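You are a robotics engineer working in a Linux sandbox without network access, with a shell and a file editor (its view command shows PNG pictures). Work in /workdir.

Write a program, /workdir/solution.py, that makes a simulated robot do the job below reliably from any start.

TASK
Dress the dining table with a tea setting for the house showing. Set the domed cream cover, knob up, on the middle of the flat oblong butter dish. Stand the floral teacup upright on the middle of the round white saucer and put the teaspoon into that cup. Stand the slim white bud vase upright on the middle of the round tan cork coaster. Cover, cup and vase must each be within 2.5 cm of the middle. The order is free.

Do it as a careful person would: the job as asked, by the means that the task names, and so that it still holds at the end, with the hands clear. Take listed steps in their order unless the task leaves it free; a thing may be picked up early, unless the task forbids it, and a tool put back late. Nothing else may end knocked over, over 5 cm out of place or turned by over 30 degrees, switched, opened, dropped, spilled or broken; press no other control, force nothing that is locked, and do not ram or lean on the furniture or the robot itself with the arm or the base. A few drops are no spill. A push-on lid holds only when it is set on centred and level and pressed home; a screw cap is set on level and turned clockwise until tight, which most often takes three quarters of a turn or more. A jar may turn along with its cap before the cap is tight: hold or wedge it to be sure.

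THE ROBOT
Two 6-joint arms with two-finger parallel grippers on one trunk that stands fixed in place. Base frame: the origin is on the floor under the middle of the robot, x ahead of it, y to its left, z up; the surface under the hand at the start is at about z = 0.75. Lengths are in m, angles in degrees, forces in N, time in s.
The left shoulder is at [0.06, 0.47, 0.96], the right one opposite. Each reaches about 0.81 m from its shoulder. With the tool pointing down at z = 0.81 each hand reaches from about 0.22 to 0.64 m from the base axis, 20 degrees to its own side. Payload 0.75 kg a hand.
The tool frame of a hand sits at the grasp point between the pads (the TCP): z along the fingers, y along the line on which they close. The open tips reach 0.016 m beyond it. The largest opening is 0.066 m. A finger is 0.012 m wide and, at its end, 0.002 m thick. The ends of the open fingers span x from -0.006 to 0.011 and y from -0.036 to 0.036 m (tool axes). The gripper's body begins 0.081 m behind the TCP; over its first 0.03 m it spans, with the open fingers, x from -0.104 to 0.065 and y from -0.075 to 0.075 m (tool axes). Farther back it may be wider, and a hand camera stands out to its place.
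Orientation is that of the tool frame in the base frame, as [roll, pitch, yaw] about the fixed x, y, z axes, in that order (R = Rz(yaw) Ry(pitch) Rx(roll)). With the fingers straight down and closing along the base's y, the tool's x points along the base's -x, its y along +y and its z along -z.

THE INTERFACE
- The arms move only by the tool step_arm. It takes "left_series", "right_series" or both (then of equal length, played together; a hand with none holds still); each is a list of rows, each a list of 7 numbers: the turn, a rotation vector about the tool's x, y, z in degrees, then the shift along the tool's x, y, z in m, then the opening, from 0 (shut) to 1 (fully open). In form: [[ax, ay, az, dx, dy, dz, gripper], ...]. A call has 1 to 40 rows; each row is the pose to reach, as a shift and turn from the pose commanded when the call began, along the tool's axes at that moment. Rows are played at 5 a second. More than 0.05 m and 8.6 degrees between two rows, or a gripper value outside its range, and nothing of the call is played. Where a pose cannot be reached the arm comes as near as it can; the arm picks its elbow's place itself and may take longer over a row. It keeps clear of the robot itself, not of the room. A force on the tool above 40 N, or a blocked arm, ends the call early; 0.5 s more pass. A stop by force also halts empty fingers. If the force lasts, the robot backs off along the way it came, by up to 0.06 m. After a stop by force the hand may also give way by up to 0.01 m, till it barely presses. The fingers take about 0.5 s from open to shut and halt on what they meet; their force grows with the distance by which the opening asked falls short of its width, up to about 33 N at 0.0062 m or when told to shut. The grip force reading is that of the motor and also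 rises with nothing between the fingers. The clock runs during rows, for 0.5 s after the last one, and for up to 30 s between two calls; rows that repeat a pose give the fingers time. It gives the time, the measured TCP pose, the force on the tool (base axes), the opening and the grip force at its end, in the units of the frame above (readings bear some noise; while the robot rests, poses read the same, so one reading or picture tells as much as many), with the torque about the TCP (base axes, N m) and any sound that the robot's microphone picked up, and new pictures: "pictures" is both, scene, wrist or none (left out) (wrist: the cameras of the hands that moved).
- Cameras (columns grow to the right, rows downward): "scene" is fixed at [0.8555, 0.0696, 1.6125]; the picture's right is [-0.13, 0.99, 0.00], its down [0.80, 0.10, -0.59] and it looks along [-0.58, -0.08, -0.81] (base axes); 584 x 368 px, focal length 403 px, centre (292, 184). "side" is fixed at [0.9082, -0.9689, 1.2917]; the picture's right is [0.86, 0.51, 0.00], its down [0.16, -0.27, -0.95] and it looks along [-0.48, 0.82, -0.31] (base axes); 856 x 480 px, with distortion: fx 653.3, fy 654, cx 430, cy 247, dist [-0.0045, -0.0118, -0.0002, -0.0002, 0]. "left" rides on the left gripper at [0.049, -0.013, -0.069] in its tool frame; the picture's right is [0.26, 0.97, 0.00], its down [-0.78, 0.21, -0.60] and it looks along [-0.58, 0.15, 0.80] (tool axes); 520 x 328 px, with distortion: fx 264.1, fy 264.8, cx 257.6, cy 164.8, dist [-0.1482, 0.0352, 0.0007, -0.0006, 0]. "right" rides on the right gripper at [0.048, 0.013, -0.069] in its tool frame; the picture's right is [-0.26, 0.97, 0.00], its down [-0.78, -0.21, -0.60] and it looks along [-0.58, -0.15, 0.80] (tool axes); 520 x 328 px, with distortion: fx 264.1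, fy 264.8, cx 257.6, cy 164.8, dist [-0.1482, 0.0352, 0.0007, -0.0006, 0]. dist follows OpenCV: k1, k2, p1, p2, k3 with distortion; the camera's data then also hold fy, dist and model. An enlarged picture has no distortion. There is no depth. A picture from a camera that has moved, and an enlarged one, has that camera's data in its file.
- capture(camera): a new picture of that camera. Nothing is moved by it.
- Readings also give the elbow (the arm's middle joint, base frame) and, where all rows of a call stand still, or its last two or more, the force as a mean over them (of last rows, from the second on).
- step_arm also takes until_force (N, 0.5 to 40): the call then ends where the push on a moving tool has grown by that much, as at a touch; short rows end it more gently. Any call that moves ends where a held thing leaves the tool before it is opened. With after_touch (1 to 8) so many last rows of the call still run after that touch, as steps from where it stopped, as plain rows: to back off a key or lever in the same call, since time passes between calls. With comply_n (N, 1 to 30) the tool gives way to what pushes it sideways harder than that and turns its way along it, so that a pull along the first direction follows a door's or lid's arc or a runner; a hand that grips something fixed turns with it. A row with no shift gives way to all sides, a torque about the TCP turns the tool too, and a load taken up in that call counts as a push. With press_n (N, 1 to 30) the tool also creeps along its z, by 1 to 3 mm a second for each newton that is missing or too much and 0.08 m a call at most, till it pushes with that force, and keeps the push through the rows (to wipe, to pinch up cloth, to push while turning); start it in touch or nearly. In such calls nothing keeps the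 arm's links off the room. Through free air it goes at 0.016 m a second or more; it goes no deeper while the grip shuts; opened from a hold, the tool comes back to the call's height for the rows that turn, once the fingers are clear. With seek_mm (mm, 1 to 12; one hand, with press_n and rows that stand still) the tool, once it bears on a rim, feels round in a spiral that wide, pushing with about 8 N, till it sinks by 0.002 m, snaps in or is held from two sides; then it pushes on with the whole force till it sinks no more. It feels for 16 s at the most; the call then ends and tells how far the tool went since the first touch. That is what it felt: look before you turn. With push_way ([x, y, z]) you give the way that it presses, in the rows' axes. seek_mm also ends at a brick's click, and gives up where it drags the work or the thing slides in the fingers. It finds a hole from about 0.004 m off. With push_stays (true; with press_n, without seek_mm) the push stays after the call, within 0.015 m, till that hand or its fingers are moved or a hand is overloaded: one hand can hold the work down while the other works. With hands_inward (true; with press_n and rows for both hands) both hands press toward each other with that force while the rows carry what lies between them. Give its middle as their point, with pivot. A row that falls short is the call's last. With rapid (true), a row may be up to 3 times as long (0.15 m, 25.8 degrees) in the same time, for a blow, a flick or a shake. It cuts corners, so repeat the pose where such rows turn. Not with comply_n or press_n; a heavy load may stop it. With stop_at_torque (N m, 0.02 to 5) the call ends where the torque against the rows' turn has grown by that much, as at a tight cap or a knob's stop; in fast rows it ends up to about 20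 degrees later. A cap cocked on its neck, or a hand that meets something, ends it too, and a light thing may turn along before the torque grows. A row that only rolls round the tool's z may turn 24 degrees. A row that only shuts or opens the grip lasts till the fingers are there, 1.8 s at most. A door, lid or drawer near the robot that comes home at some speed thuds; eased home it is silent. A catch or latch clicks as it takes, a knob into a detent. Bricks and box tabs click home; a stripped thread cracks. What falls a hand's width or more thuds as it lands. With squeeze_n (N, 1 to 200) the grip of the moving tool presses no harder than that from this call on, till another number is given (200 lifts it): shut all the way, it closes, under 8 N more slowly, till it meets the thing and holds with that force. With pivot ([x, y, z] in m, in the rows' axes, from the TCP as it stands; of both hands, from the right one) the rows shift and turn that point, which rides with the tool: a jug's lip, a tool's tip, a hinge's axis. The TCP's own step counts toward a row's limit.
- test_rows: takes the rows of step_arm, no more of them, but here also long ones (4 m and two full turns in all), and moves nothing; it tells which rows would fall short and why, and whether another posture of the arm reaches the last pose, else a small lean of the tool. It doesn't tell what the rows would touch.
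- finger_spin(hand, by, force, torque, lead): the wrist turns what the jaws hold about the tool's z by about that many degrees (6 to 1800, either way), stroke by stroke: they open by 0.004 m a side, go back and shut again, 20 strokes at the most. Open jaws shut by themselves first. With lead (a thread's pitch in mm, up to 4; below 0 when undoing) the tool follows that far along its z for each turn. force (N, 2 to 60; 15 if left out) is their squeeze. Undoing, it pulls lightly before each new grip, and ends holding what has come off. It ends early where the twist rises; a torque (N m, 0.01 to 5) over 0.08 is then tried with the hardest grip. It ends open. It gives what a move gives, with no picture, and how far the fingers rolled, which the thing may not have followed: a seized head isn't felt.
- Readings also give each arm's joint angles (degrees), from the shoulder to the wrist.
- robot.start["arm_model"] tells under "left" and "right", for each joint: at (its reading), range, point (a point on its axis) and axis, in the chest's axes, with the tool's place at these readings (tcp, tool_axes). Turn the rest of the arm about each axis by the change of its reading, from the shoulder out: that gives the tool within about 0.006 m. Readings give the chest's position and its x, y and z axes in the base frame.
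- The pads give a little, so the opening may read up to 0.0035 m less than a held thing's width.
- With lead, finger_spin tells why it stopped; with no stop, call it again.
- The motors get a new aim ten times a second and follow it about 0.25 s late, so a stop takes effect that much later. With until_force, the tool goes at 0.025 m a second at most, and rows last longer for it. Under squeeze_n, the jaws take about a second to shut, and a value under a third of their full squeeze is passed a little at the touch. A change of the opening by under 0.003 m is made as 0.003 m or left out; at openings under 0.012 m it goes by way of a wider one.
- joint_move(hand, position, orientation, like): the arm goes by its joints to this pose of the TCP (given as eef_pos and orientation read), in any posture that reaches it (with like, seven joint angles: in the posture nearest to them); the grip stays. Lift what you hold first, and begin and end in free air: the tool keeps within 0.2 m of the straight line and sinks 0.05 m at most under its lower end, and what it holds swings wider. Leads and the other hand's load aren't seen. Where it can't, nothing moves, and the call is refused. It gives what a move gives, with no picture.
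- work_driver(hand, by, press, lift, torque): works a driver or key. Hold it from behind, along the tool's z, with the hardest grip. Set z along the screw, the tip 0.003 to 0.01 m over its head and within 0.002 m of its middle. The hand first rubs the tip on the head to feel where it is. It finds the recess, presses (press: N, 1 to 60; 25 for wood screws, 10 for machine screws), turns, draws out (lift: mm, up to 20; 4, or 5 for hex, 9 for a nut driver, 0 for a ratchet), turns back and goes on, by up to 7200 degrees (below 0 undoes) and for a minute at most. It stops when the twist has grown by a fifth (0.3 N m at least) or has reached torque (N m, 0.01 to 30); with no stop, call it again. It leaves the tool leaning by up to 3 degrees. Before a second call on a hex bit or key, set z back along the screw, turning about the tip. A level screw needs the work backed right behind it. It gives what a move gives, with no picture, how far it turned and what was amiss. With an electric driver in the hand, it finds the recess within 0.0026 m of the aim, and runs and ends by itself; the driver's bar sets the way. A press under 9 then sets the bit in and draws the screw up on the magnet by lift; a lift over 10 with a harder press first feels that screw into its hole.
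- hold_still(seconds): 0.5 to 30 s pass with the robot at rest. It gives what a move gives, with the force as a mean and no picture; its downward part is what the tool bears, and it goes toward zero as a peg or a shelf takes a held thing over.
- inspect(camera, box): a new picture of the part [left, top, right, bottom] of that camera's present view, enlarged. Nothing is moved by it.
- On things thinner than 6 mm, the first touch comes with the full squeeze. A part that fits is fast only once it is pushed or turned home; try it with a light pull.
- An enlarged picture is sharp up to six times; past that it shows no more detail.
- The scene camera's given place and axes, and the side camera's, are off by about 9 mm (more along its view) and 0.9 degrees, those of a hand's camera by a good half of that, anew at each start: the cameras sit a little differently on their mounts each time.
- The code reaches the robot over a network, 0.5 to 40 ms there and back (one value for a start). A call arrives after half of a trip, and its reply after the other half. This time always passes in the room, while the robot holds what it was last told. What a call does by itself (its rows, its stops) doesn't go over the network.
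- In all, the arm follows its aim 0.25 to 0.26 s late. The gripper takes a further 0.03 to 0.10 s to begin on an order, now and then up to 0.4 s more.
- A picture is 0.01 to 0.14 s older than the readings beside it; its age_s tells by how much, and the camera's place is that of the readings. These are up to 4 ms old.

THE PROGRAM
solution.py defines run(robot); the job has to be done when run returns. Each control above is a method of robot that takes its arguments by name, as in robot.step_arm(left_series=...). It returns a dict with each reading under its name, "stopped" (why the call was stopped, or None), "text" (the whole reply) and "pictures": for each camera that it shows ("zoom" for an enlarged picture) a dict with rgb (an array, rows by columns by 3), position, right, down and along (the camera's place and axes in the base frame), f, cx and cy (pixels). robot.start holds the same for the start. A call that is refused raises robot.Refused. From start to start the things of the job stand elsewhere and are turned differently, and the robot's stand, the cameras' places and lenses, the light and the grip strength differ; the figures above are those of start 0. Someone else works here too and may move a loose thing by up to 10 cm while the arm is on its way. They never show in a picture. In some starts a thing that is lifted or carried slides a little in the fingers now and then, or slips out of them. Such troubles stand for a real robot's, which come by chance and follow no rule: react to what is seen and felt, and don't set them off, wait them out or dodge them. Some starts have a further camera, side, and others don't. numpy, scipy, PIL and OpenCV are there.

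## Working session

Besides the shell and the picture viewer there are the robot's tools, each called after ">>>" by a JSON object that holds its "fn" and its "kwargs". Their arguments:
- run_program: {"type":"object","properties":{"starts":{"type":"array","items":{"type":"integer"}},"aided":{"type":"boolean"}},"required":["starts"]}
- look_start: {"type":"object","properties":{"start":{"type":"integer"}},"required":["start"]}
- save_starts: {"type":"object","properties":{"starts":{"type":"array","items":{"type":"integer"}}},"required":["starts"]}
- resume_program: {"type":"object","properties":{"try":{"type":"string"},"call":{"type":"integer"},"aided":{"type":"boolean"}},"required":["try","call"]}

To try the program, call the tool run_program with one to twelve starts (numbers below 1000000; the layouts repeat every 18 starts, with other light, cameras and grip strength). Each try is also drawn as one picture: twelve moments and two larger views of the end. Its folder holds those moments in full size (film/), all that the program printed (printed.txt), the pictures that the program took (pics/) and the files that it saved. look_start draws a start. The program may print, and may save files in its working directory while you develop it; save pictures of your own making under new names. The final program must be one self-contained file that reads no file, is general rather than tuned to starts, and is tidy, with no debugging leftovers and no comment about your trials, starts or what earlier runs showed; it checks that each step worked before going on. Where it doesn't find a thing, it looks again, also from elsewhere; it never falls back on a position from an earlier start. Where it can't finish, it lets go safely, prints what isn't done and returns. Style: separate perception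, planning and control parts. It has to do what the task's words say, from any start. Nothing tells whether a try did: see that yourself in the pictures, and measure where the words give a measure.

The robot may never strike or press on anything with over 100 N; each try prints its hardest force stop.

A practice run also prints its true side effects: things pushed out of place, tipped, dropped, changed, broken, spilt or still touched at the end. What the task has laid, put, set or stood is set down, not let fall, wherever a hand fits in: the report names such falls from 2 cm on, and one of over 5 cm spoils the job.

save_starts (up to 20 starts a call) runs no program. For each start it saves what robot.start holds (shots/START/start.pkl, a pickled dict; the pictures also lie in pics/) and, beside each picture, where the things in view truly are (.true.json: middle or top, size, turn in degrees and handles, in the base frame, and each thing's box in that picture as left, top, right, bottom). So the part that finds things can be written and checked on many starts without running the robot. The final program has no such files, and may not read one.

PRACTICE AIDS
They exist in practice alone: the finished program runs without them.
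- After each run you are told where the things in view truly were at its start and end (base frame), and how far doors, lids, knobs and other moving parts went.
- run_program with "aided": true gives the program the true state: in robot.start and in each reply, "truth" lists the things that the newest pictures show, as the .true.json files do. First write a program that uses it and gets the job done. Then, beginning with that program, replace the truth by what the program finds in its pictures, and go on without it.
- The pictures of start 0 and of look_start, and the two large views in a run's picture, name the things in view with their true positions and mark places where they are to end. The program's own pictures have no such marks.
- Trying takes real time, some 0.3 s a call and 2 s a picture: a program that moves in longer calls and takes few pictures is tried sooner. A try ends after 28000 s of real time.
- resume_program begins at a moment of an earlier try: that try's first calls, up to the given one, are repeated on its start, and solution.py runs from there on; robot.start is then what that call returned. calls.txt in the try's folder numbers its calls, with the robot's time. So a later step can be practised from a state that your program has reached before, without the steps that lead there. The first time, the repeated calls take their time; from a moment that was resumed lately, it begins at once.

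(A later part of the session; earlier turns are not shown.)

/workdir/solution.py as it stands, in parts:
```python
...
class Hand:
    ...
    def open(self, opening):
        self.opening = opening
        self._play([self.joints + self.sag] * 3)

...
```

>>> {"fn": "run_program", "kwargs": {"starts": [233,234,235,236,237,238,239,240,241,242,243,244]}}

```text
start 233: the program ran to its end; ended at 310 s after 156 calls; force stops 0; side effects: none; picture: runs/047_start233/film.png
truly, at the start (base frame, m): butter dish lid middle [0.65, 0.246, 0.787], turned 90.0 degrees; butter dish top [0.59, -0.032, 0.756], turned 90.0 degrees; floral teacup middle [0.414, 0.224, 0.783], turned 0.0 degrees; saucer top [0.34, -0.072, 0.755], turned 8.0 degrees; teaspoon middle [0.46, -0.19, 0.757], turned -85.0 degrees; bud vase middle [0.687, -0.213, 0.825], turned -49.0 degrees; coaster top [0.331, -0.247, 0.756], turned 78.0 degrees; gold-rimmed saucer middle [0.34, -0.072, 0.759], turned 8.0 degrees; coaster middle [0.331, -0.247, 0.753], turned 78.0 degrees; butter dish middle [0.59, -0.032, 0.758], turned 90.0 degrees
truly, at the end (base frame, m): butter dish lid middle [0.592, -0.032, 0.794], turned 90.0 degrees; butter dish top [0.59, -0.032, 0.756], turned 90.0 degrees; floral teacup middle [0.352, -0.074, 0.788], turned -4.0 degrees; saucer top [0.34, -0.072, 0.755], turned 8.0 degrees; teaspoon middle [0.354, -0.099, 0.81], turned 115.0 degrees; bud vase middle [0.329, -0.247, 0.831], turned -81.0 degrees; coaster top [0.331, -0.247, 0.756], turned 78.0 degrees; coaster middle [0.331, -0.247, 0.753], turned 78.0 degrees
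done: set the cover on the butter dish
done: stand the cup on the saucer
done: put the spoon into the cup
done: stand the vase on the coaster

start 234: the program ran to its end; ended at 276 s after 159 calls; force stops 0; side effects: none; picture: runs/047_start234/film.png
truly, at the start (base frame, m): butter dish lid middle [0.555, 0.227, 0.787], turned 90.0 degrees; butter dish top [0.576, -0.008, 0.756], turned 94.0 degrees; floral teacup middle [0.325, 0.196, 0.783], turned 0.0 degrees; saucer top [0.39, 0.047, 0.755], turned 0.0 degrees; teaspoon middle [0.337, -0.064, 0.757], turned 5.0 degrees; bud vase middle [0.516, -0.227, 0.825], turned -13.0 degrees; coaster top [0.358, -0.203, 0.756], turned 74.0 degrees; coaster middle [0.358, -0.203, 0.753], turned 74.0 degrees; gold-rimmed saucer middle [0.39, 0.047, 0.759], turned 0.0 degrees; butter dish middle [0.576, -0.008, 0.758], turned 94.0 degrees
truly, at the end (base frame, m): butter dish lid middle [0.581, -0.008, 0.794], turned 95.0 degrees; butter dish top [0.576, -0.008, 0.756], turned 94.0 degrees; floral teacup middle [0.4, 0.047, 0.788], turned 1.0 degrees; saucer top [0.39, 0.047, 0.755], turned 0.0 degrees; teaspoon middle [0.356, 0.03, 0.813], turned 32.0 degrees; bud vase middle [0.359, -0.203, 0.831], turned -11.0 degrees; coaster top [0.358, -0.203, 0.756], turned 74.0 degrees; coaster middle [0.358, -0.203, 0.753], turned 74.0 degrees
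done: set the cover on the butter dish
done: stand the cup on the saucer
done: put the spoon into the cup
done: stand the vase on the coaster

start 235: the program ran to its end; ended at 326 s after 184 calls; force stops 0; side effects: none; picture: runs/047_start235/film.png
truly, at the start (base frame, m): butter dish lid middle [0.578, 0.299, 0.787], turned 90.0 degrees; butter dish top [0.604, 0.076, 0.756], turned -116.0 degrees; floral teacup middle [0.357, 0.248, 0.783], turned 0.0 degrees; saucer top [0.418, 0.019, 0.755], turned 87.0 degrees; teaspoon middle [0.339, -0.118, 0.757], turned -178.0 degrees; bud vase middle [0.64, -0.25, 0.825], turned -116.0 degrees; coaster top [0.424, -0.21, 0.756], turned -107.0 degrees; coaster middle [0.424, -0.21, 0.753], turned -107.0 degrees; gold-rimmed saucer middle [0.418, 0.019, 0.759], turned 87.0 degrees
truly, at the end (base frame, m): butter dish lid middle [0.604, 0.077, 0.794], turned 64.0 degrees; butter dish top [0.604, 0.076, 0.756], turned -116.0 degrees; floral teacup middle [0.428, 0.018, 0.788], turned -4.0 degrees; saucer top [0.418, 0.019, 0.755], turned 87.0 degrees; teaspoon middle [0.446, 0.015, 0.812], turned -180.0 degrees; bud vase middle [0.423, -0.215, 0.831], turned -133.0 degrees; coaster top [0.424, -0.21, 0.756], turned -107.0 degrees; coaster middle [0.424, -0.21, 0.753], turned -107.0 degrees
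the table has changed on the way to the cup
done: set the cover on the butter dish
done: stand the cup on the saucer
done: put the spoon into the cup
done: stand the vase on the coaster

start 236: the program ran to its end; ended at 372 s after 227 calls; force stops 0; side effects: none; picture: runs/047_start236/film.png
truly, at the start (base frame, m): butter dish lid middle [0.566, 0.16, 0.787], turned 90.0 degrees; butter dish top [0.56, -0.138, 0.756], turned 14.0 degrees; floral teacup middle [0.402, 0.188, 0.783], turned 0.0 degrees; saucer top [0.35, 0.001, 0.755], turned -18.0 degrees; teaspoon middle [0.336, -0.228, 0.757], turned -85.0 degrees; bud vase middle [0.551, -0.29, 0.825], turned -82.0 degrees; coaster top [0.418, -0.385, 0.756], turned 77.0 degrees; gold-rimmed saucer middle [0.35, 0.001, 0.759], turned -18.0 degrees; coaster middle [0.418, -0.385, 0.753], turned 77.0 degrees; butter dish middle [0.56, -0.138, 0.758], turned 14.0 degrees
truly, at the end (base frame, m): butter dish lid middle [0.562, -0.138, 0.794], turned 14.0 degrees; butter dish top [0.56, -0.138, 0.756], turned 14.0 degrees; floral teacup middle [0.36, -0.003, 0.788], turned -11.0 degrees; saucer top [0.35, 0.001, 0.755], turned -18.0 degrees; teaspoon middle [0.344, 0.029, 0.81], turned -89.0 degrees; bud vase middle [0.418, -0.385, 0.831], turned -90.0 degrees; coaster top [0.418, -0.385, 0.756], turned 77.0 degrees; coaster middle [0.418, -0.385, 0.753], turned 77.0 degrees
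the right arm did not finish a move: stopped in row 16 (right hand): the held thing left the tool; the commanded pose is now the measured one
the cover has slipped from the fingers
done: set the cover on the butter dish
done: stand the cup on the saucer
done: put the spoon into the cup
done: stand the vase on the coaster

start 237: the program ran to its end; ended at 270 s after 160 calls; force stops 0; side effects: none; picture: runs/047_start237/film.png
truly, at the start (base frame, m): butter dish lid middle [0.529, 0.281, 0.787], turned 90.0 degrees; butter dish top [0.54, 0.031, 0.756], turned 90.0 degrees; floral teacup middle [0.329, 0.23, 0.783], turned 0.0 degrees; saucer top [0.378, 0.059, 0.755], turned -3.0 degrees; teaspoon middle [0.37, -0.049, 0.757], turned 0.0 degrees; bud vase middle [0.472, -0.234, 0.825], turned -177.0 degrees; coaster top [0.27, -0.177, 0.756], turned 97.0 degrees; gold-rimmed saucer middle [0.378, 0.059, 0.759], turned -3.0 degrees; coaster middle [0.27, -0.177, 0.753], turned 97.0 degrees; butter dish middle [0.54, 0.031, 0.758], turned 90.0 degrees
truly, at the end (base frame, m): butter dish lid middle [0.544, 0.031, 0.794], turned 89.0 degrees; butter dish top [0.54, 0.031, 0.756], turned 90.0 degrees; floral teacup middle [0.39, 0.057, 0.788], turned -3.0 degrees; saucer top [0.378, 0.059, 0.755], turned -3.0 degrees; teaspoon middle [0.345, 0.051, 0.812], turned 13.0 degrees; bud vase middle [0.27, -0.178, 0.831], turned -170.0 degrees; coaster top [0.27, -0.177, 0.756], turned 97.0 degrees; coaster middle [0.27, -0.177, 0.753], turned 97.0 degrees
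done: set the cover on the butter dish
done: stand the cup on the saucer
done: put the spoon into the cup
done: stand the vase on the coaster

start 238: the program ran to its end; ended at 442 s after 236 calls; force stops 0; side effects: none; picture: runs/047_start238/film.png
truly, at the start (base frame, m): butter dish lid middle [0.524, 0.231, 0.787], turned 90.0 degrees; butter dish top [0.59, 0.04, 0.756], turned 90.0 degrees; floral teacup middle [0.35, 0.291, 0.783], turned 0.0 degrees; saucer top [0.36, 0.097, 0.755], turned 178.0 degrees; teaspoon middle [0.378, -0.053, 0.757], turned 180.0 degrees; bud vase middle [0.512, -0.23, 0.825], turned -20.0 degrees; coaster top [0.312, -0.139, 0.756], turned -102.0 degrees; coaster middle [0.312, -0.139, 0.753], turned -102.0 degrees; gold-rimmed saucer middle [0.36, 0.097, 0.759], turned 178.0 degrees; butter dish middle [0.59, 0.04, 0.758], turned 90.0 degrees
truly, at the end (base frame, m): butter dish lid middle [0.591, 0.039, 0.794], turned 90.0 degrees; floral teacup middle [0.372, 0.097, 0.788], turned -2.0 degrees; saucer top [0.36, 0.097, 0.755], turned 178.0 degrees; teaspoon middle [0.381, 0.12, 0.812], turned -137.0 degrees; bud vase middle [0.312, -0.139, 0.831], turned -23.0 degrees; coaster top [0.312, -0.139, 0.756], turned -102.0 degrees
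the table has changed on the way to the cup
the right arm did not finish a move: stopped in row 11 (right hand): the held thing left the tool; the commanded pose is now the measured one
the spoon has slipped from the fingers
the right arm did not finish a move: stopped in row 7 (right hand): the held thing left the tool; the commanded pose is now the measured one
the spoon has slipped from the fingers
done: set the cover on the butter dish
done: stand the cup on the saucer
done: put the spoon into the cup
done: stand the vase on the coaster

start 239: the program ran to its end; ended at 357 s after 204 calls; force stops 0; side effects: none; picture: runs/047_start239/film.png
truly, at the start (base frame, m): butter dish lid middle [0.537, 0.227, 0.787], turned 90.0 degrees; butter dish top [0.568, -0.087, 0.756], turned 98.0 degrees; floral teacup middle [0.378, 0.209, 0.783], turned 0.0 degrees; saucer top [0.327, 0.008, 0.755], turned 141.0 degrees; teaspoon middle [0.37, -0.152, 0.757], turned 0.0 degrees; bud vase middle [0.519, -0.273, 0.825], turned 120.0 degrees; coaster top [0.311, -0.293, 0.756], turned -179.0 degrees; gold-rimmed saucer middle [0.327, 0.008, 0.759], turned 141.0 degrees; coaster middle [0.311, -0.293, 0.753], turned -179.0 degrees
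truly, at the end (base frame, m): butter dish lid middle [0.57, -0.087, 0.794], turned -82.0 degrees; butter dish top [0.568, -0.087, 0.756], turned 98.0 degrees; floral teacup middle [0.337, 0.007, 0.788], turned -6.0 degrees; saucer top [0.327, 0.008, 0.755], turned 141.0 degrees; teaspoon middle [0.32, 0.039, 0.811], turned -80.0 degrees; bud vase middle [0.309, -0.293, 0.831], turned 122.0 degrees; coaster top [0.311, -0.293, 0.756], turned -179.0 degrees; coaster middle [0.311, -0.293, 0.753], turned -179.0 degrees
the right arm did not finish a move: stopped in row 7 (right hand): the held thing left the tool; the commanded pose is now the measured one
the cover has slipped from the fingers
done: set the cover on the butter dish
done: stand the cup on the saucer
done: put the spoon into the cup
done: stand the vase on the coaster

start 240: the program ran to its end; ended at 399 s after 240 calls; force stops 0; side effects: none; picture: runs/047_start240/film.png
truly, at the start (base frame, m): butter dish lid middle [0.619, 0.186, 0.787], turned 90.0 degrees; butter dish top [0.59, -0.097, 0.756], turned 90.0 degrees; floral teacup middle [0.45, 0.132, 0.783], turned 0.0 degrees; saucer top [0.432, -0.145, 0.755], turned -170.0 degrees; teaspoon middle [0.291, -0.179, 0.757], turned 96.0 degrees; bud vase middle [0.594, -0.241, 0.825], turned -5.0 degrees; coaster top [0.47, -0.366, 0.756], turned -157.0 degrees; gold-rimmed saucer middle [0.432, -0.145, 0.759], turned -170.0 degrees; coaster middle [0.47, -0.366, 0.753], turned -157.0 degrees; butter dish middle [0.59, -0.097, 0.758], turned 90.0 degrees
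truly, at the end (base frame, m): butter dish lid middle [0.59, -0.095, 0.794], turned -89.0 degrees; butter dish top [0.59, -0.097, 0.756], turned 90.0 degrees; floral teacup middle [0.444, -0.142, 0.788], turned -1.0 degrees; saucer top [0.432, -0.145, 0.755], turned -170.0 degrees; teaspoon middle [0.428, -0.171, 0.81], turned 85.0 degrees; bud vase middle [0.468, -0.367, 0.831], turned -5.0 degrees; coaster top [0.47, -0.366, 0.756], turned -157.0 degrees; coaster middle [0.47, -0.366, 0.753], turned -157.0 degrees
the table has changed on the way to the cover
done: set the cover on the butter dish
done: stand the cup on the saucer
done: put the spoon into the cup
done: stand the vase on the coaster

start 241: the program ran to its end; ended at 455 s after 274 calls; force stops 0; side effects: none; picture: runs/047_start241/film.png
truly, at the start (base frame, m): butter dish lid middle [0.537, 0.187, 0.787], turned 90.0 degrees; butter dish top [0.574, -0.064, 0.756], turned 84.0 degrees; floral teacup middle [0.38, 0.136, 0.783], turned 0.0 degrees; saucer top [0.363, -0.024, 0.755], turned 103.0 degrees; teaspoon middle [0.347, -0.163, 0.757], turned -178.0 degrees; bud vase middle [0.564, -0.222, 0.825], turned 8.0 degrees; coaster top [0.428, -0.266, 0.756], turned 100.0 degrees; gold-rimmed saucer middle [0.363, -0.024, 0.759], turned 103.0 degrees; coaster middle [0.428, -0.266, 0.753], turned 100.0 degrees; butter dish middle [0.574, -0.064, 0.758], turned 84.0 degrees
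truly, at the end (base frame, m): butter dish lid middle [0.574, -0.063, 0.794], turned 84.0 degrees; butter dish top [0.574, -0.064, 0.756], turned 84.0 degrees; floral teacup middle [0.373, -0.031, 0.788], turned -29.0 degrees; saucer top [0.363, -0.024, 0.755], turned 103.0 degrees; teaspoon middle [0.39, -0.014, 0.811], turned -163.0 degrees; bud vase middle [0.427, -0.267, 0.831], turned 3.0 degrees; coaster top [0.428, -0.266, 0.756], turned 100.0 degrees; coaster middle [0.428, -0.266, 0.753], turned 100.0 degrees
the left arm did not finish a move: stopped in row 11 (left hand): the held thing left the tool; the commanded pose is now the measured one
the cup has slipped from the fingers
done: set the cover on the butter dish
done: stand the cup on the saucer
done: put the spoon into the cup
done: stand the vase on the coaster

start 242: the program ran to its end; ended at 336 s after 200 calls; force stops 0; side effects: none; picture: runs/047_start242/film.png
truly, at the start (base frame, m): butter dish lid middle [0.511, 0.257, 0.787], turned 90.0 degrees; butter dish top [0.582, -0.093, 0.756], turned 87.0 degrees; floral teacup middle [0.301, 0.218, 0.783], turned 0.0 degrees; saucer top [0.366, -0.019, 0.755], turned 4.0 degrees; teaspoon middle [0.388, -0.15, 0.757], turned -172.0 degrees; bud vase middle [0.592, -0.29, 0.825], turned 162.0 degrees; coaster top [0.413, -0.302, 0.756], turned 163.0 degrees; gold-rimmed saucer middle [0.366, -0.019, 0.759], turned 4.0 degrees; coaster middle [0.413, -0.302, 0.753], turned 163.0 degrees; butter dish middle [0.582, -0.093, 0.758], turned 87.0 degrees
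truly, at the end (base frame, m): butter dish lid middle [0.584, -0.099, 0.794], turned 87.0 degrees; butter dish top [0.582, -0.093, 0.756], turned 87.0 degrees; floral teacup middle [0.375, -0.023, 0.788], turned -5.0 degrees; saucer top [0.366, -0.019, 0.755], turned 4.0 degrees; teaspoon middle [0.389, -0.009, 0.811], turned -158.0 degrees; bud vase middle [0.412, -0.301, 0.831], turned 160.0 degrees; coaster top [0.413, -0.302, 0.756], turned 163.0 degrees; coaster middle [0.413, -0.302, 0.753], turned 163.0 degrees
the table has changed on the way to the cover
done: set the cover on the butter dish
done: stand the cup on the saucer
done: put the spoon into the cup
done: stand the vase on the coaster

start 243: the program ran to its end; ended at 289 s after 167 calls; force stops 0; side effects: none; picture: runs/047_start243/film.png
truly, at the start (base frame, m): butter dish lid middle [0.705, 0.13, 0.787], turned 90.0 degrees; butter dish top [0.59, -0.042, 0.756], turned 90.0 degrees; floral teacup middle [0.428, 0.163, 0.783], turned 0.0 degrees; saucer top [0.44, -0.012, 0.755], turned 0.0 degrees; teaspoon middle [0.321, -0.168, 0.757], turned 109.0 degrees; bud vase middle [0.587, -0.192, 0.825], turned 31.0 degrees; coaster top [0.444, -0.235, 0.756], turned 34.0 degrees; coaster middle [0.444, -0.235, 0.753], turned 34.0 degrees; gold-rimmed saucer middle [0.44, -0.012, 0.759], turned 0.0 degrees
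truly, at the end (base frame, m): butter dish lid middle [0.591, -0.041, 0.794], turned 90.0 degrees; butter dish top [0.59, -0.042, 0.756], turned 90.0 degrees; floral teacup middle [0.451, -0.013, 0.788], turned -1.0 degrees; saucer top [0.44, -0.012, 0.755], turned 0.0 degrees; teaspoon middle [0.465, 0.001, 0.811], turned -153.0 degrees; bud vase middle [0.444, -0.235, 0.831], turned 31.0 degrees; coaster top [0.444, -0.235, 0.756], turned 34.0 degrees; coaster middle [0.444, -0.235, 0.753], turned 34.0 degrees
done: set the cover on the butter dish
done: stand the cup on the saucer
done: put the spoon into the cup
done: stand the vase on the coaster

start 244: the program ran to its end; ended at 318 s after 175 calls; force stops 0; side effects: none; picture: runs/047_start244/film.png
truly, at the start (base frame, m): butter dish lid middle [0.634, 0.251, 0.787], turned 90.0 degrees; butter dish top [0.59, 0.041, 0.756], turned 90.0 degrees; floral teacup middle [0.457, 0.249, 0.783], turned 0.0 degrees; saucer top [0.366, 0.062, 0.755], turned 147.0 degrees; teaspoon middle [0.348, -0.109, 0.757], turned -148.0 degrees; bud vase middle [0.588, -0.134, 0.825], turned -85.0 degrees; coaster top [0.404, -0.251, 0.756], turned -140.0 degrees; gold-rimmed saucer middle [0.366, 0.062, 0.759], turned 147.0 degrees; coaster middle [0.404, -0.251, 0.753], turned -140.0 degrees; butter dish middle [0.59, 0.041, 0.758], turned 90.0 degrees
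truly, at the end (base frame, m): butter dish lid middle [0.592, 0.042, 0.794], turned 90.0 degrees; butter dish top [0.59, 0.041, 0.756], turned 90.0 degrees; floral teacup middle [0.376, 0.061, 0.788], turned 0.0 degrees; saucer top [0.366, 0.062, 0.755], turned 147.0 degrees; teaspoon middle [0.383, 0.083, 0.811], turned -133.0 degrees; bud vase middle [0.403, -0.252, 0.831], turned -41.0 degrees; coaster top [0.404, -0.251, 0.756], turned -140.0 degrees; coaster middle [0.404, -0.251, 0.753], turned -140.0 degrees
the table has changed on the way to the cup
done: set the cover on the butter dish
done: stand the cup on the saucer
done: put the spoon into the cup
done: stand the vase on the coaster
```

```bash
cd /workdir; cp solution.py /tmp/solution_final3.py; rm -rf /tmp/src_v13; cp -r src /tmp/src_v13; ls runs/047_start238 runs/047_start238/film; cat > dev/ends.py <<'EOF'
import sys,glob
from PIL import Image,ImageDraw
dirs=sorted(glob.glob(f'/workdir/runs/{sys.argv[1]}_start*'))
W=Image.new('RGB',(4*480,((len(dirs)+3)//4)*300))
for i,d in enumerate(dirs):
    im=Image.open(d+'/film.png').convert('RGB')
    fs=sorted(glob.glob(d+'/film/*.png')+glob.glob(d+'/film/*.jpg'))
    fs=[f for f in fs if f.split('/')[-1][0].isdigit()] or fs
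    t=Image.open(fs[-1]).convert('RGB').resize((480,300),Image.LANCZOS)
    ImageDraw.Draw(t).text((4,4),d.split('_')[-1],fill=(255,255,0)); W.paste(t,(i%4*480,i//4*300))
W.save('/tmp/ends.png')
EOF
python3 dev/ends.py 047
```

```text
runs/047_start238:
calls.txt
film
film.png
pics
printed.txt
solution.py

runs/047_start238/film:
00_0s.png
01_52s.png
02_87s.png
03_111s.png
04_147s.png
05_180s.png
06_243s.png
07_310s.png
08_347s.png
09_378s.png
10_410s.png
11_442s.png
```

View /tmp/ends.png

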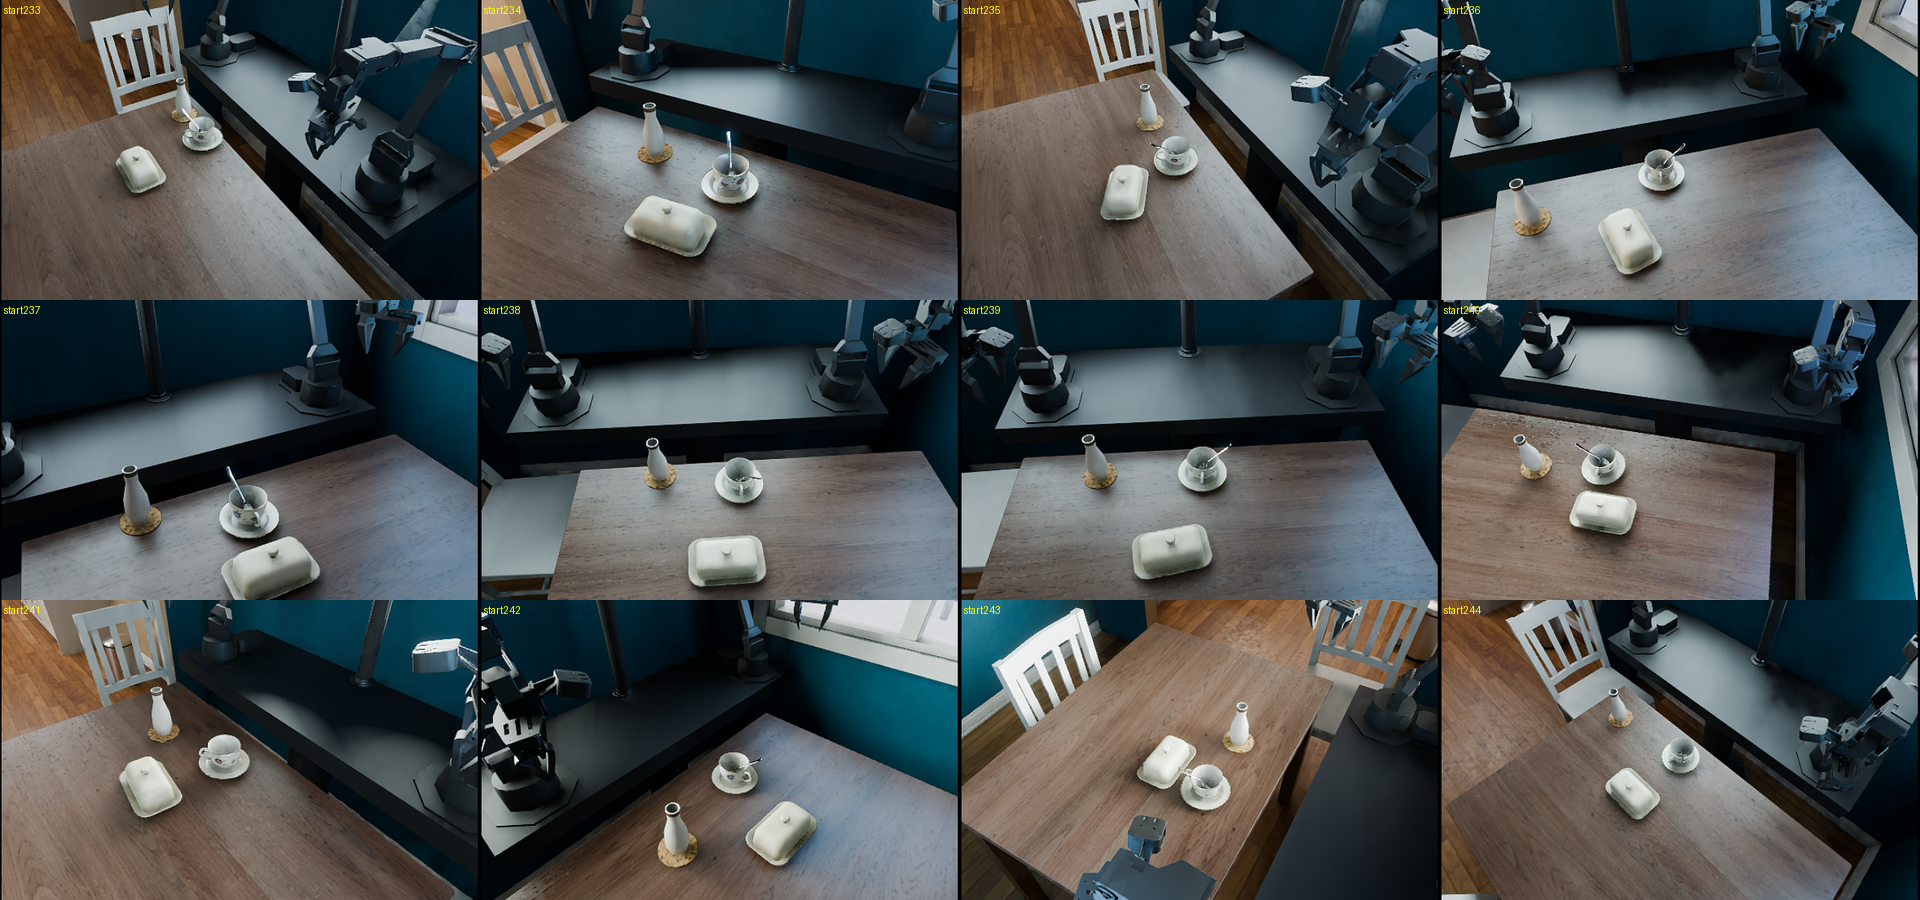

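>>> {"fn": "run_program", "kwargs": {"starts": [245,246,247,248,249,250,251,257,263,266,267,268]}}

```text
start 245: the program ran to its end; ended at 467 s after 262 calls; force stops 0; side effects: none; picture: runs/048_start245/film.png
truly, at the start (base frame, m): butter dish lid middle [0.562, 0.286, 0.787], turned 90.0 degrees; butter dish top [0.59, -0.02, 0.756], turned 90.0 degrees; floral teacup middle [0.332, 0.23, 0.783], turned 0.0 degrees; saucer top [0.338, 0.027, 0.755], turned 65.0 degrees; teaspoon middle [0.42, -0.1, 0.757], turned 0.0 degrees; bud vase middle [0.508, -0.289, 0.825], turned 77.0 degrees; coaster top [0.379, -0.3, 0.756], turned -12.0 degrees; gold-rimmed saucer middle [0.338, 0.027, 0.759], turned 65.0 degrees; coaster middle [0.379, -0.3, 0.753], turned -12.0 degrees; butter dish middle [0.59, -0.02, 0.758], turned 90.0 degrees
truly, at the end (base frame, m): butter dish lid middle [0.591, -0.021, 0.794], turned 90.0 degrees; floral teacup middle [0.347, 0.029, 0.788], turned -2.0 degrees; saucer top [0.338, 0.027, 0.755], turned 65.0 degrees; teaspoon middle [0.322, 0.059, 0.811], turned -58.0 degrees; bud vase middle [0.378, -0.301, 0.831], turned 74.0 degrees; coaster top [0.379, -0.3, 0.756], turned -12.0 degrees; coaster middle [0.379, -0.3, 0.753], turned -12.0 degrees
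the table has changed on the way to the spoon
done: set the cover on the butter dish
done: stand the cup on the saucer
done: put the spoon into the cup
done: stand the vase on the coaster

start 246: the program ran to its end; ended at 283 s after 160 calls; force stops 0; side effects: none; picture: runs/048_start246/film.png
truly, at the start (base frame, m): butter dish lid middle [0.54, 0.31, 0.787], turned 90.0 degrees; butter dish top [0.582, 0.119, 0.756], turned 83.0 degrees; floral teacup middle [0.331, 0.404, 0.783], turned 0.0 degrees; saucer top [0.39, 0.156, 0.755], turned 0.0 degrees; teaspoon middle [0.331, 0.035, 0.757], turned -179.0 degrees; bud vase middle [0.565, -0.044, 0.825], turned -167.0 degrees; coaster top [0.362, -0.072, 0.756], turned 150.0 degrees; coaster middle [0.362, -0.072, 0.753], turned 150.0 degrees; gold-rimmed saucer middle [0.39, 0.156, 0.759], turned 0.0 degrees; butter dish middle [0.582, 0.119, 0.758], turned 83.0 degrees
truly, at the end (base frame, m): butter dish lid middle [0.589, 0.12, 0.794], turned 83.0 degrees; butter dish top [0.583, 0.119, 0.756], turned 83.0 degrees; floral teacup middle [0.4, 0.154, 0.788], turned 0.0 degrees; saucer top [0.39, 0.156, 0.755], turned 0.0 degrees; teaspoon middle [0.391, 0.184, 0.81], turned -103.0 degrees; bud vase middle [0.364, -0.072, 0.831], turned 166.0 degrees; coaster top [0.362, -0.072, 0.756], turned 150.0 degrees
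done: set the cover on the butter dish
done: stand the cup on the saucer
done: put the spoon into the cup
done: stand the vase on the coaster

start 247: the program ran to its end; ended at 297 s after 167 calls; force stops 0; side effects: none; picture: runs/048_start247/film.png
truly, at the start (base frame, m): butter dish lid middle [0.642, 0.286, 0.787], turned 90.0 degrees; butter dish top [0.59, -0.041, 0.756], turned 90.0 degrees; floral teacup middle [0.349, 0.145, 0.783], turned 0.0 degrees; saucer top [0.434, 0.002, 0.755], turned 85.0 degrees; teaspoon middle [0.326, -0.213, 0.757], turned 71.0 degrees; bud vase middle [0.549, -0.316, 0.825], turned -99.0 degrees; coaster top [0.439, -0.277, 0.756], turned 177.0 degrees; coaster middle [0.439, -0.277, 0.753], turned 177.0 degrees; gold-rimmed saucer middle [0.434, 0.002, 0.759], turned 85.0 degrees; butter dish middle [0.59, -0.041, 0.758], turned 90.0 degrees
truly, at the end (base frame, m): butter dish lid middle [0.588, -0.04, 0.794], turned 92.0 degrees; butter dish top [0.59, -0.041, 0.756], turned 90.0 degrees; floral teacup middle [0.447, 0.0, 0.788], turned -8.0 degrees; saucer top [0.434, 0.002, 0.755], turned 85.0 degrees; teaspoon middle [0.466, 0.004, 0.812], turned -175.0 degrees; bud vase middle [0.439, -0.277, 0.831], turned -106.0 degrees; coaster top [0.439, -0.277, 0.756], turned 177.0 degrees; coaster middle [0.439, -0.277, 0.753], turned 177.0 degrees
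done: set the cover on the butter dish
done: stand the cup on the saucer
done: put the spoon into the cup
done: stand the vase on the coaster

start 248: the program ran to its end; ended at 272 s after 156 calls; force stops 0; side effects: none; picture: runs/048_start248/film.png
truly, at the start (base frame, m): butter dish lid middle [0.586, 0.293, 0.787], turned 90.0 degrees; butter dish top [0.562, 0.066, 0.756], turned -170.0 degrees; floral teacup middle [0.316, 0.194, 0.783], turned 0.0 degrees; saucer top [0.351, 0.06, 0.755], turned 0.0 degrees; teaspoon middle [0.331, -0.05, 0.757], turned 0.0 degrees; bud vase middle [0.544, -0.121, 0.825], turned -72.0 degrees; coaster top [0.389, -0.206, 0.756], turned 128.0 degrees; coaster middle [0.389, -0.206, 0.753], turned 128.0 degrees; gold-rimmed saucer middle [0.351, 0.06, 0.759], turned 0.0 degrees; butter dish middle [0.562, 0.066, 0.758], turned -170.0 degrees
truly, at the end (base frame, m): butter dish lid middle [0.557, 0.059, 0.794], turned 10.0 degrees; butter dish top [0.562, 0.066, 0.756], turned -170.0 degrees; floral teacup middle [0.362, 0.061, 0.788], turned 0.0 degrees; saucer top [0.351, 0.06, 0.755], turned 0.0 degrees; teaspoon middle [0.335, 0.088, 0.811], turned -59.0 degrees; bud vase middle [0.388, -0.205, 0.831], turned -72.0 degrees; coaster top [0.389, -0.206, 0.756], turned 128.0 degrees; coaster middle [0.389, -0.206, 0.753], turned 128.0 degrees
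done: set the cover on the butter dish
done: stand the cup on the saucer
done: put the spoon into the cup
done: stand the vase on the coaster

start 249: the program ran to its end; ended at 420 s after 222 calls; force stops 3, the hardest at 40 N; side effects: none; picture: runs/048_start249/film.png
truly, at the start (base frame, m): butter dish lid middle [0.592, 0.312, 0.787], turned 90.0 degrees; butter dish top [0.609, -0.013, 0.756], turned 98.0 degrees; floral teacup middle [0.545, 0.172, 0.783], turned 0.0 degrees; saucer top [0.359, 0.133, 0.755], turned 98.0 degrees; teaspoon middle [0.384, -0.019, 0.757], turned -23.0 degrees; bud vase middle [0.596, -0.276, 0.825], turned 33.0 degrees; coaster top [0.424, -0.291, 0.756], turned 165.0 degrees; gold-rimmed saucer middle [0.359, 0.133, 0.759], turned 98.0 degrees; coaster middle [0.424, -0.291, 0.753], turned 165.0 degrees
truly, at the end (base frame, m): butter dish lid middle [0.612, -0.013, 0.794], turned 98.0 degrees; butter dish top [0.609, -0.013, 0.756], turned 98.0 degrees; floral teacup middle [0.37, 0.132, 0.788], turned 2.0 degrees; saucer top [0.359, 0.133, 0.755], turned 98.0 degrees; teaspoon middle [0.374, 0.157, 0.811], turned -118.0 degrees; bud vase middle [0.426, -0.29, 0.831], turned 32.0 degrees; coaster top [0.424, -0.291, 0.756], turned 165.0 degrees; coaster middle [0.424, -0.291, 0.753], turned 165.0 degrees
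the left hand does not get where it is sent
the left arm did not finish a move: stopped in row 4 (left hand): the force on the tool passed its limit at 40 N (the readings are from after the stop); the commanded pose is now the measured one
the left arm did not finish a move: stopped in row 4 (left hand): the force on the tool passed its limit at 40 N (the readings are from after the stop); the commanded pose is now the measured one
the left arm did not finish a move: stopped in row 4 (left hand): the force on the tool passed its limit at 40 N (the readings are from after the stop); the commanded pose is now the measured one
done: set the cover on the butter dish
done: stand the cup on the saucer
done: put the spoon into the cup
done: stand the vase on the coaster

start 250: the program ran to its end; ended at 293 s after 163 calls; force stops 0; side effects: none; picture: runs/048_start250/film.png
truly, at the start (base frame, m): butter dish lid middle [0.525, 0.286, 0.787], turned 90.0 degrees; butter dish top [0.532, 0.003, 0.756], turned 95.0 degrees; floral teacup middle [0.314, 0.343, 0.783], turned 0.0 degrees; saucer top [0.339, 0.06, 0.755], turned 0.0 degrees; teaspoon middle [0.319, -0.05, 0.757], turned 0.0 degrees; bud vase middle [0.496, -0.257, 0.825], turned -82.0 degrees; coaster top [0.347, -0.217, 0.756], turned 33.0 degrees; coaster middle [0.347, -0.217, 0.753], turned 33.0 degrees; gold-rimmed saucer middle [0.339, 0.06, 0.759], turned 0.0 degrees; butter dish middle [0.532, 0.003, 0.758], turned 95.0 degrees
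truly, at the end (base frame, m): butter dish lid middle [0.538, 0.004, 0.794], turned 95.0 degrees; butter dish top [0.533, 0.003, 0.756], turned 95.0 degrees; floral teacup middle [0.35, 0.06, 0.788], turned -1.0 degrees; saucer top [0.339, 0.06, 0.755], turned 0.0 degrees; teaspoon middle [0.342, 0.092, 0.812], turned -89.0 degrees; bud vase middle [0.345, -0.218, 0.831], turned -79.0 degrees; coaster top [0.347, -0.217, 0.756], turned 33.0 degrees; coaster middle [0.347, -0.217, 0.753], turned 33.0 degrees
the table has changed on the way to the cover
done: set the cover on the butter dish
done: stand the cup on the saucer
done: put the spoon into the cup
done: stand the vase on the coaster

start 251: the program ran to its end; ended at 335 s after 188 calls; force stops 0; side effects: none; picture: runs/048_start251/film.png
truly, at the start (base frame, m): butter dish lid middle [0.65, 0.246, 0.787], turned 90.0 degrees; butter dish top [0.59, -0.032, 0.756], turned 90.0 degrees; floral teacup middle [0.414, 0.224, 0.783], turned 0.0 degrees; saucer top [0.34, -0.072, 0.755], turned 8.0 degrees; teaspoon middle [0.46, -0.19, 0.757], turned -85.0 degrees; bud vase middle [0.687, -0.213, 0.825], turned -49.0 degrees; coaster top [0.331, -0.247, 0.756], turned 78.0 degrees; coaster middle [0.331, -0.247, 0.753], turned 78.0 degrees; gold-rimmed saucer middle [0.34, -0.072, 0.759], turned 8.0 degrees
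truly, at the end (base frame, m): butter dish lid middle [0.593, -0.033, 0.794], turned 90.0 degrees; floral teacup middle [0.351, -0.072, 0.788], turned 10.0 degrees; saucer top [0.34, -0.072, 0.755], turned 8.0 degrees; teaspoon middle [0.352, -0.101, 0.811], turned 111.0 degrees; bud vase middle [0.327, -0.25, 0.831], turned -78.0 degrees; coaster top [0.331, -0.247, 0.756], turned 78.0 degrees; coaster middle [0.331, -0.247, 0.753], turned 78.0 degrees
the table has changed on the way to the cup
the table has changed on the way with the vase
done: set the cover on the butter dish
done: stand the cup on the saucer
done: put the spoon into the cup
done: stand the vase on the coaster

start 257: the program ran to its end; ended at 370 s after 218 calls; force stops 1, the hardest at 40 N; side effects: none; picture: runs/048_start257/film.png
truly, at the start (base frame, m): butter dish lid middle [0.537, 0.227, 0.787], turned 90.0 degrees; butter dish top [0.568, -0.087, 0.756], turned 98.0 degrees; floral teacup middle [0.378, 0.209, 0.783], turned 0.0 degrees; saucer top [0.327, 0.008, 0.755], turned 141.0 degrees; teaspoon middle [0.37, -0.152, 0.757], turned 0.0 degrees; bud vase middle [0.519, -0.273, 0.825], turned 120.0 degrees; coaster top [0.311, -0.293, 0.756], turned -179.0 degrees; gold-rimmed saucer middle [0.327, 0.008, 0.759], turned 141.0 degrees; coaster middle [0.311, -0.293, 0.753], turned -179.0 degrees; butter dish middle [0.568, -0.087, 0.758], turned 98.0 degrees
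truly, at the end (base frame, m): butter dish lid middle [0.571, -0.085, 0.794], turned -82.0 degrees; butter dish top [0.568, -0.087, 0.756], turned 98.0 degrees; floral teacup middle [0.337, 0.009, 0.788], turned -6.0 degrees; saucer top [0.327, 0.008, 0.755], turned 141.0 degrees; teaspoon middle [0.351, -0.005, 0.812], turned 140.0 degrees; bud vase middle [0.31, -0.292, 0.831], turned 119.0 degrees; coaster top [0.311, -0.293, 0.756], turned -179.0 degrees; coaster middle [0.311, -0.293, 0.753], turned -179.0 degrees
the table has changed on the way to the cover
the right arm did not finish a move: stopped in row 3 (right hand): the force on the tool passed its limit at 40 N (the readings are from after the stop); the commanded pose is now the measured one
done: set the cover on the butter dish
done: stand the cup on the saucer
done: put the spoon into the cup
done: stand the vase on the coaster

start 263: the program ran to its end; ended at 259 s after 149 calls; force stops 0; side effects: none; picture: runs/048_start263/film.png
truly, at the start (base frame, m): butter dish lid middle [0.562, 0.286, 0.787], turned 90.0 degrees; butter dish top [0.59, -0.02, 0.756], turned 90.0 degrees; floral teacup middle [0.332, 0.23, 0.783], turned 0.0 degrees; saucer top [0.338, 0.027, 0.755], turned 65.0 degrees; teaspoon middle [0.42, -0.1, 0.757], turned 0.0 degrees; bud vase middle [0.508, -0.289, 0.825], turned 77.0 degrees; coaster top [0.379, -0.3, 0.756], turned -12.0 degrees; gold-rimmed saucer middle [0.338, 0.027, 0.759], turned 65.0 degrees; coaster middle [0.379, -0.3, 0.753], turned -12.0 degrees; butter dish middle [0.59, -0.02, 0.758], turned 90.0 degrees
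truly, at the end (base frame, m): butter dish lid middle [0.591, -0.021, 0.794], turned 90.0 degrees; butter dish top [0.59, -0.02, 0.756], turned 90.0 degrees; floral teacup middle [0.348, 0.024, 0.788], turned -16.0 degrees; saucer top [0.338, 0.027, 0.755], turned 65.0 degrees; teaspoon middle [0.33, 0.059, 0.812], turned -78.0 degrees; bud vase middle [0.378, -0.299, 0.831], turned 74.0 degrees; coaster top [0.379, -0.3, 0.756], turned -12.0 degrees; coaster middle [0.379, -0.3, 0.753], turned -12.0 degrees
done: set the cover on the butter dish
done: stand the cup on the saucer
done: put the spoon into the cup
done: stand the vase on the coaster

start 266: the program ran to its end; ended at 274 s after 156 calls; force stops 0; side effects: none; picture: runs/048_start266/film.png
truly, at the start (base frame, m): butter dish lid middle [0.586, 0.293, 0.787], turned 90.0 degrees; butter dish top [0.562, 0.066, 0.756], turned -170.0 degrees; floral teacup middle [0.316, 0.194, 0.783], turned 0.0 degrees; saucer top [0.351, 0.06, 0.755], turned 0.0 degrees; teaspoon middle [0.331, -0.05, 0.757], turned 0.0 degrees; bud vase middle [0.544, -0.121, 0.825], turned -72.0 degrees; coaster top [0.389, -0.206, 0.756], turned 128.0 degrees; gold-rimmed saucer middle [0.351, 0.06, 0.759], turned 0.0 degrees; coaster middle [0.389, -0.206, 0.753], turned 128.0 degrees; butter dish middle [0.562, 0.066, 0.758], turned -170.0 degrees
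truly, at the end (base frame, m): butter dish lid middle [0.56, 0.062, 0.794], turned 10.0 degrees; butter dish top [0.562, 0.066, 0.756], turned -170.0 degrees; floral teacup middle [0.361, 0.059, 0.788], turned -1.0 degrees; saucer top [0.351, 0.06, 0.755], turned 0.0 degrees; teaspoon middle [0.334, 0.088, 0.812], turned -60.0 degrees; bud vase middle [0.389, -0.205, 0.831], turned -79.0 degrees; coaster top [0.389, -0.206, 0.756], turned 128.0 degrees; coaster middle [0.389, -0.206, 0.753], turned 128.0 degrees
done: set the cover on the butter dish
done: stand the cup on the saucer
done: put the spoon into the cup
done: stand the vase on the coaster

start 267: the program ran to its end; ended at 406 s after 226 calls; force stops 0; side effects: none; picture: runs/048_start267/film.png
truly, at the start (base frame, m): butter dish lid middle [0.592, 0.312, 0.787], turned 90.0 degrees; butter dish top [0.609, -0.013, 0.756], turned 98.0 degrees; floral teacup middle [0.545, 0.172, 0.783], turned 0.0 degrees; saucer top [0.359, 0.133, 0.755], turned 98.0 degrees; teaspoon middle [0.384, -0.019, 0.757], turned -23.0 degrees; bud vase middle [0.596, -0.276, 0.825], turned 33.0 degrees; coaster top [0.424, -0.291, 0.756], turned 165.0 degrees; coaster middle [0.424, -0.291, 0.753], turned 165.0 degrees; gold-rimmed saucer middle [0.359, 0.133, 0.759], turned 98.0 degrees; butter dish middle [0.609, -0.013, 0.758], turned 98.0 degrees
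truly, at the end (base frame, m): butter dish lid middle [0.611, -0.011, 0.794], turned -83.0 degrees; butter dish top [0.609, -0.013, 0.756], turned 98.0 degrees; floral teacup middle [0.367, 0.13, 0.788], turned -3.0 degrees; saucer top [0.359, 0.133, 0.755], turned 98.0 degrees; teaspoon middle [0.369, 0.156, 0.81], turned -124.0 degrees; bud vase middle [0.425, -0.29, 0.831], turned 33.0 degrees; coaster top [0.424, -0.291, 0.756], turned 165.0 degrees; coaster middle [0.424, -0.291, 0.753], turned 165.0 degrees
the table has changed on the way to the cover
done: set the cover on the butter dish
done: stand the cup on the saucer
done: put the spoon into the cup
done: stand the vase on the coaster

start 268: the program ran to its end; ended at 288 s after 165 calls; force stops 0; side effects: none; picture: runs/048_start268/film.png
truly, at the start (base frame, m): butter dish lid middle [0.525, 0.286, 0.787], turned 90.0 degrees; butter dish top [0.532, 0.003, 0.756], turned 95.0 degrees; floral teacup middle [0.314, 0.343, 0.783], turned 0.0 degrees; saucer top [0.339, 0.06, 0.755], turned 0.0 degrees; teaspoon middle [0.319, -0.05, 0.757], turned 0.0 degrees; bud vase middle [0.496, -0.257, 0.825], turned -82.0 degrees; coaster top [0.347, -0.217, 0.756], turned 33.0 degrees; gold-rimmed saucer middle [0.339, 0.06, 0.759], turned 0.0 degrees; coaster middle [0.347, -0.217, 0.753], turned 33.0 degrees; butter dish middle [0.532, 0.003, 0.758], turned 95.0 degrees
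truly, at the end (base frame, m): butter dish lid middle [0.534, 0.002, 0.794], turned 94.0 degrees; butter dish top [0.532, 0.003, 0.756], turned 95.0 degrees; floral teacup middle [0.35, 0.06, 0.788], turned 0.0 degrees; saucer top [0.339, 0.06, 0.755], turned 0.0 degrees; teaspoon middle [0.345, 0.091, 0.812], turned -104.0 degrees; bud vase middle [0.344, -0.218, 0.831], turned -82.0 degrees; coaster top [0.347, -0.217, 0.756], turned 33.0 degrees; coaster middle [0.347, -0.217, 0.753], turned 33.0 degrees
done: set the cover on the butter dish
done: stand the cup on the saucer
done: put the spoon into the cup
done: stand the vase on the coaster
```

```bash
cd /workdir; python3 dev/ends.py 048; head -5 runs/048_start249/calls.txt | cut -c1-300; grep -n -i -B4 -A2 "force" runs/048_start249/calls.txt | cut -c1-260 | head -70; echo ======; grep -n -i -B5 -A3 "40 N\|passed" runs/048_start257/calls.txt | cut -c1-260 | head -40; ls runs/048_start249/pics | head -5; ls runs/048_start249/film
```

```text
1 4.6 s step_arm
2 9.6 s step_arm
3 9.6 s capture
4 9.6 s capture
5 9.7 s capture
======
000_left.json
000_left.png
000_right.json
000_right.png
000_scene.json
00_0s.png
01_43s.png
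02_78s.png
03_101s.png
04_136s.png
05_186s.png
06_223s.png
07_270s.png
08_303s.png
09_357s.png
10_417s.png
11_420s.png
```

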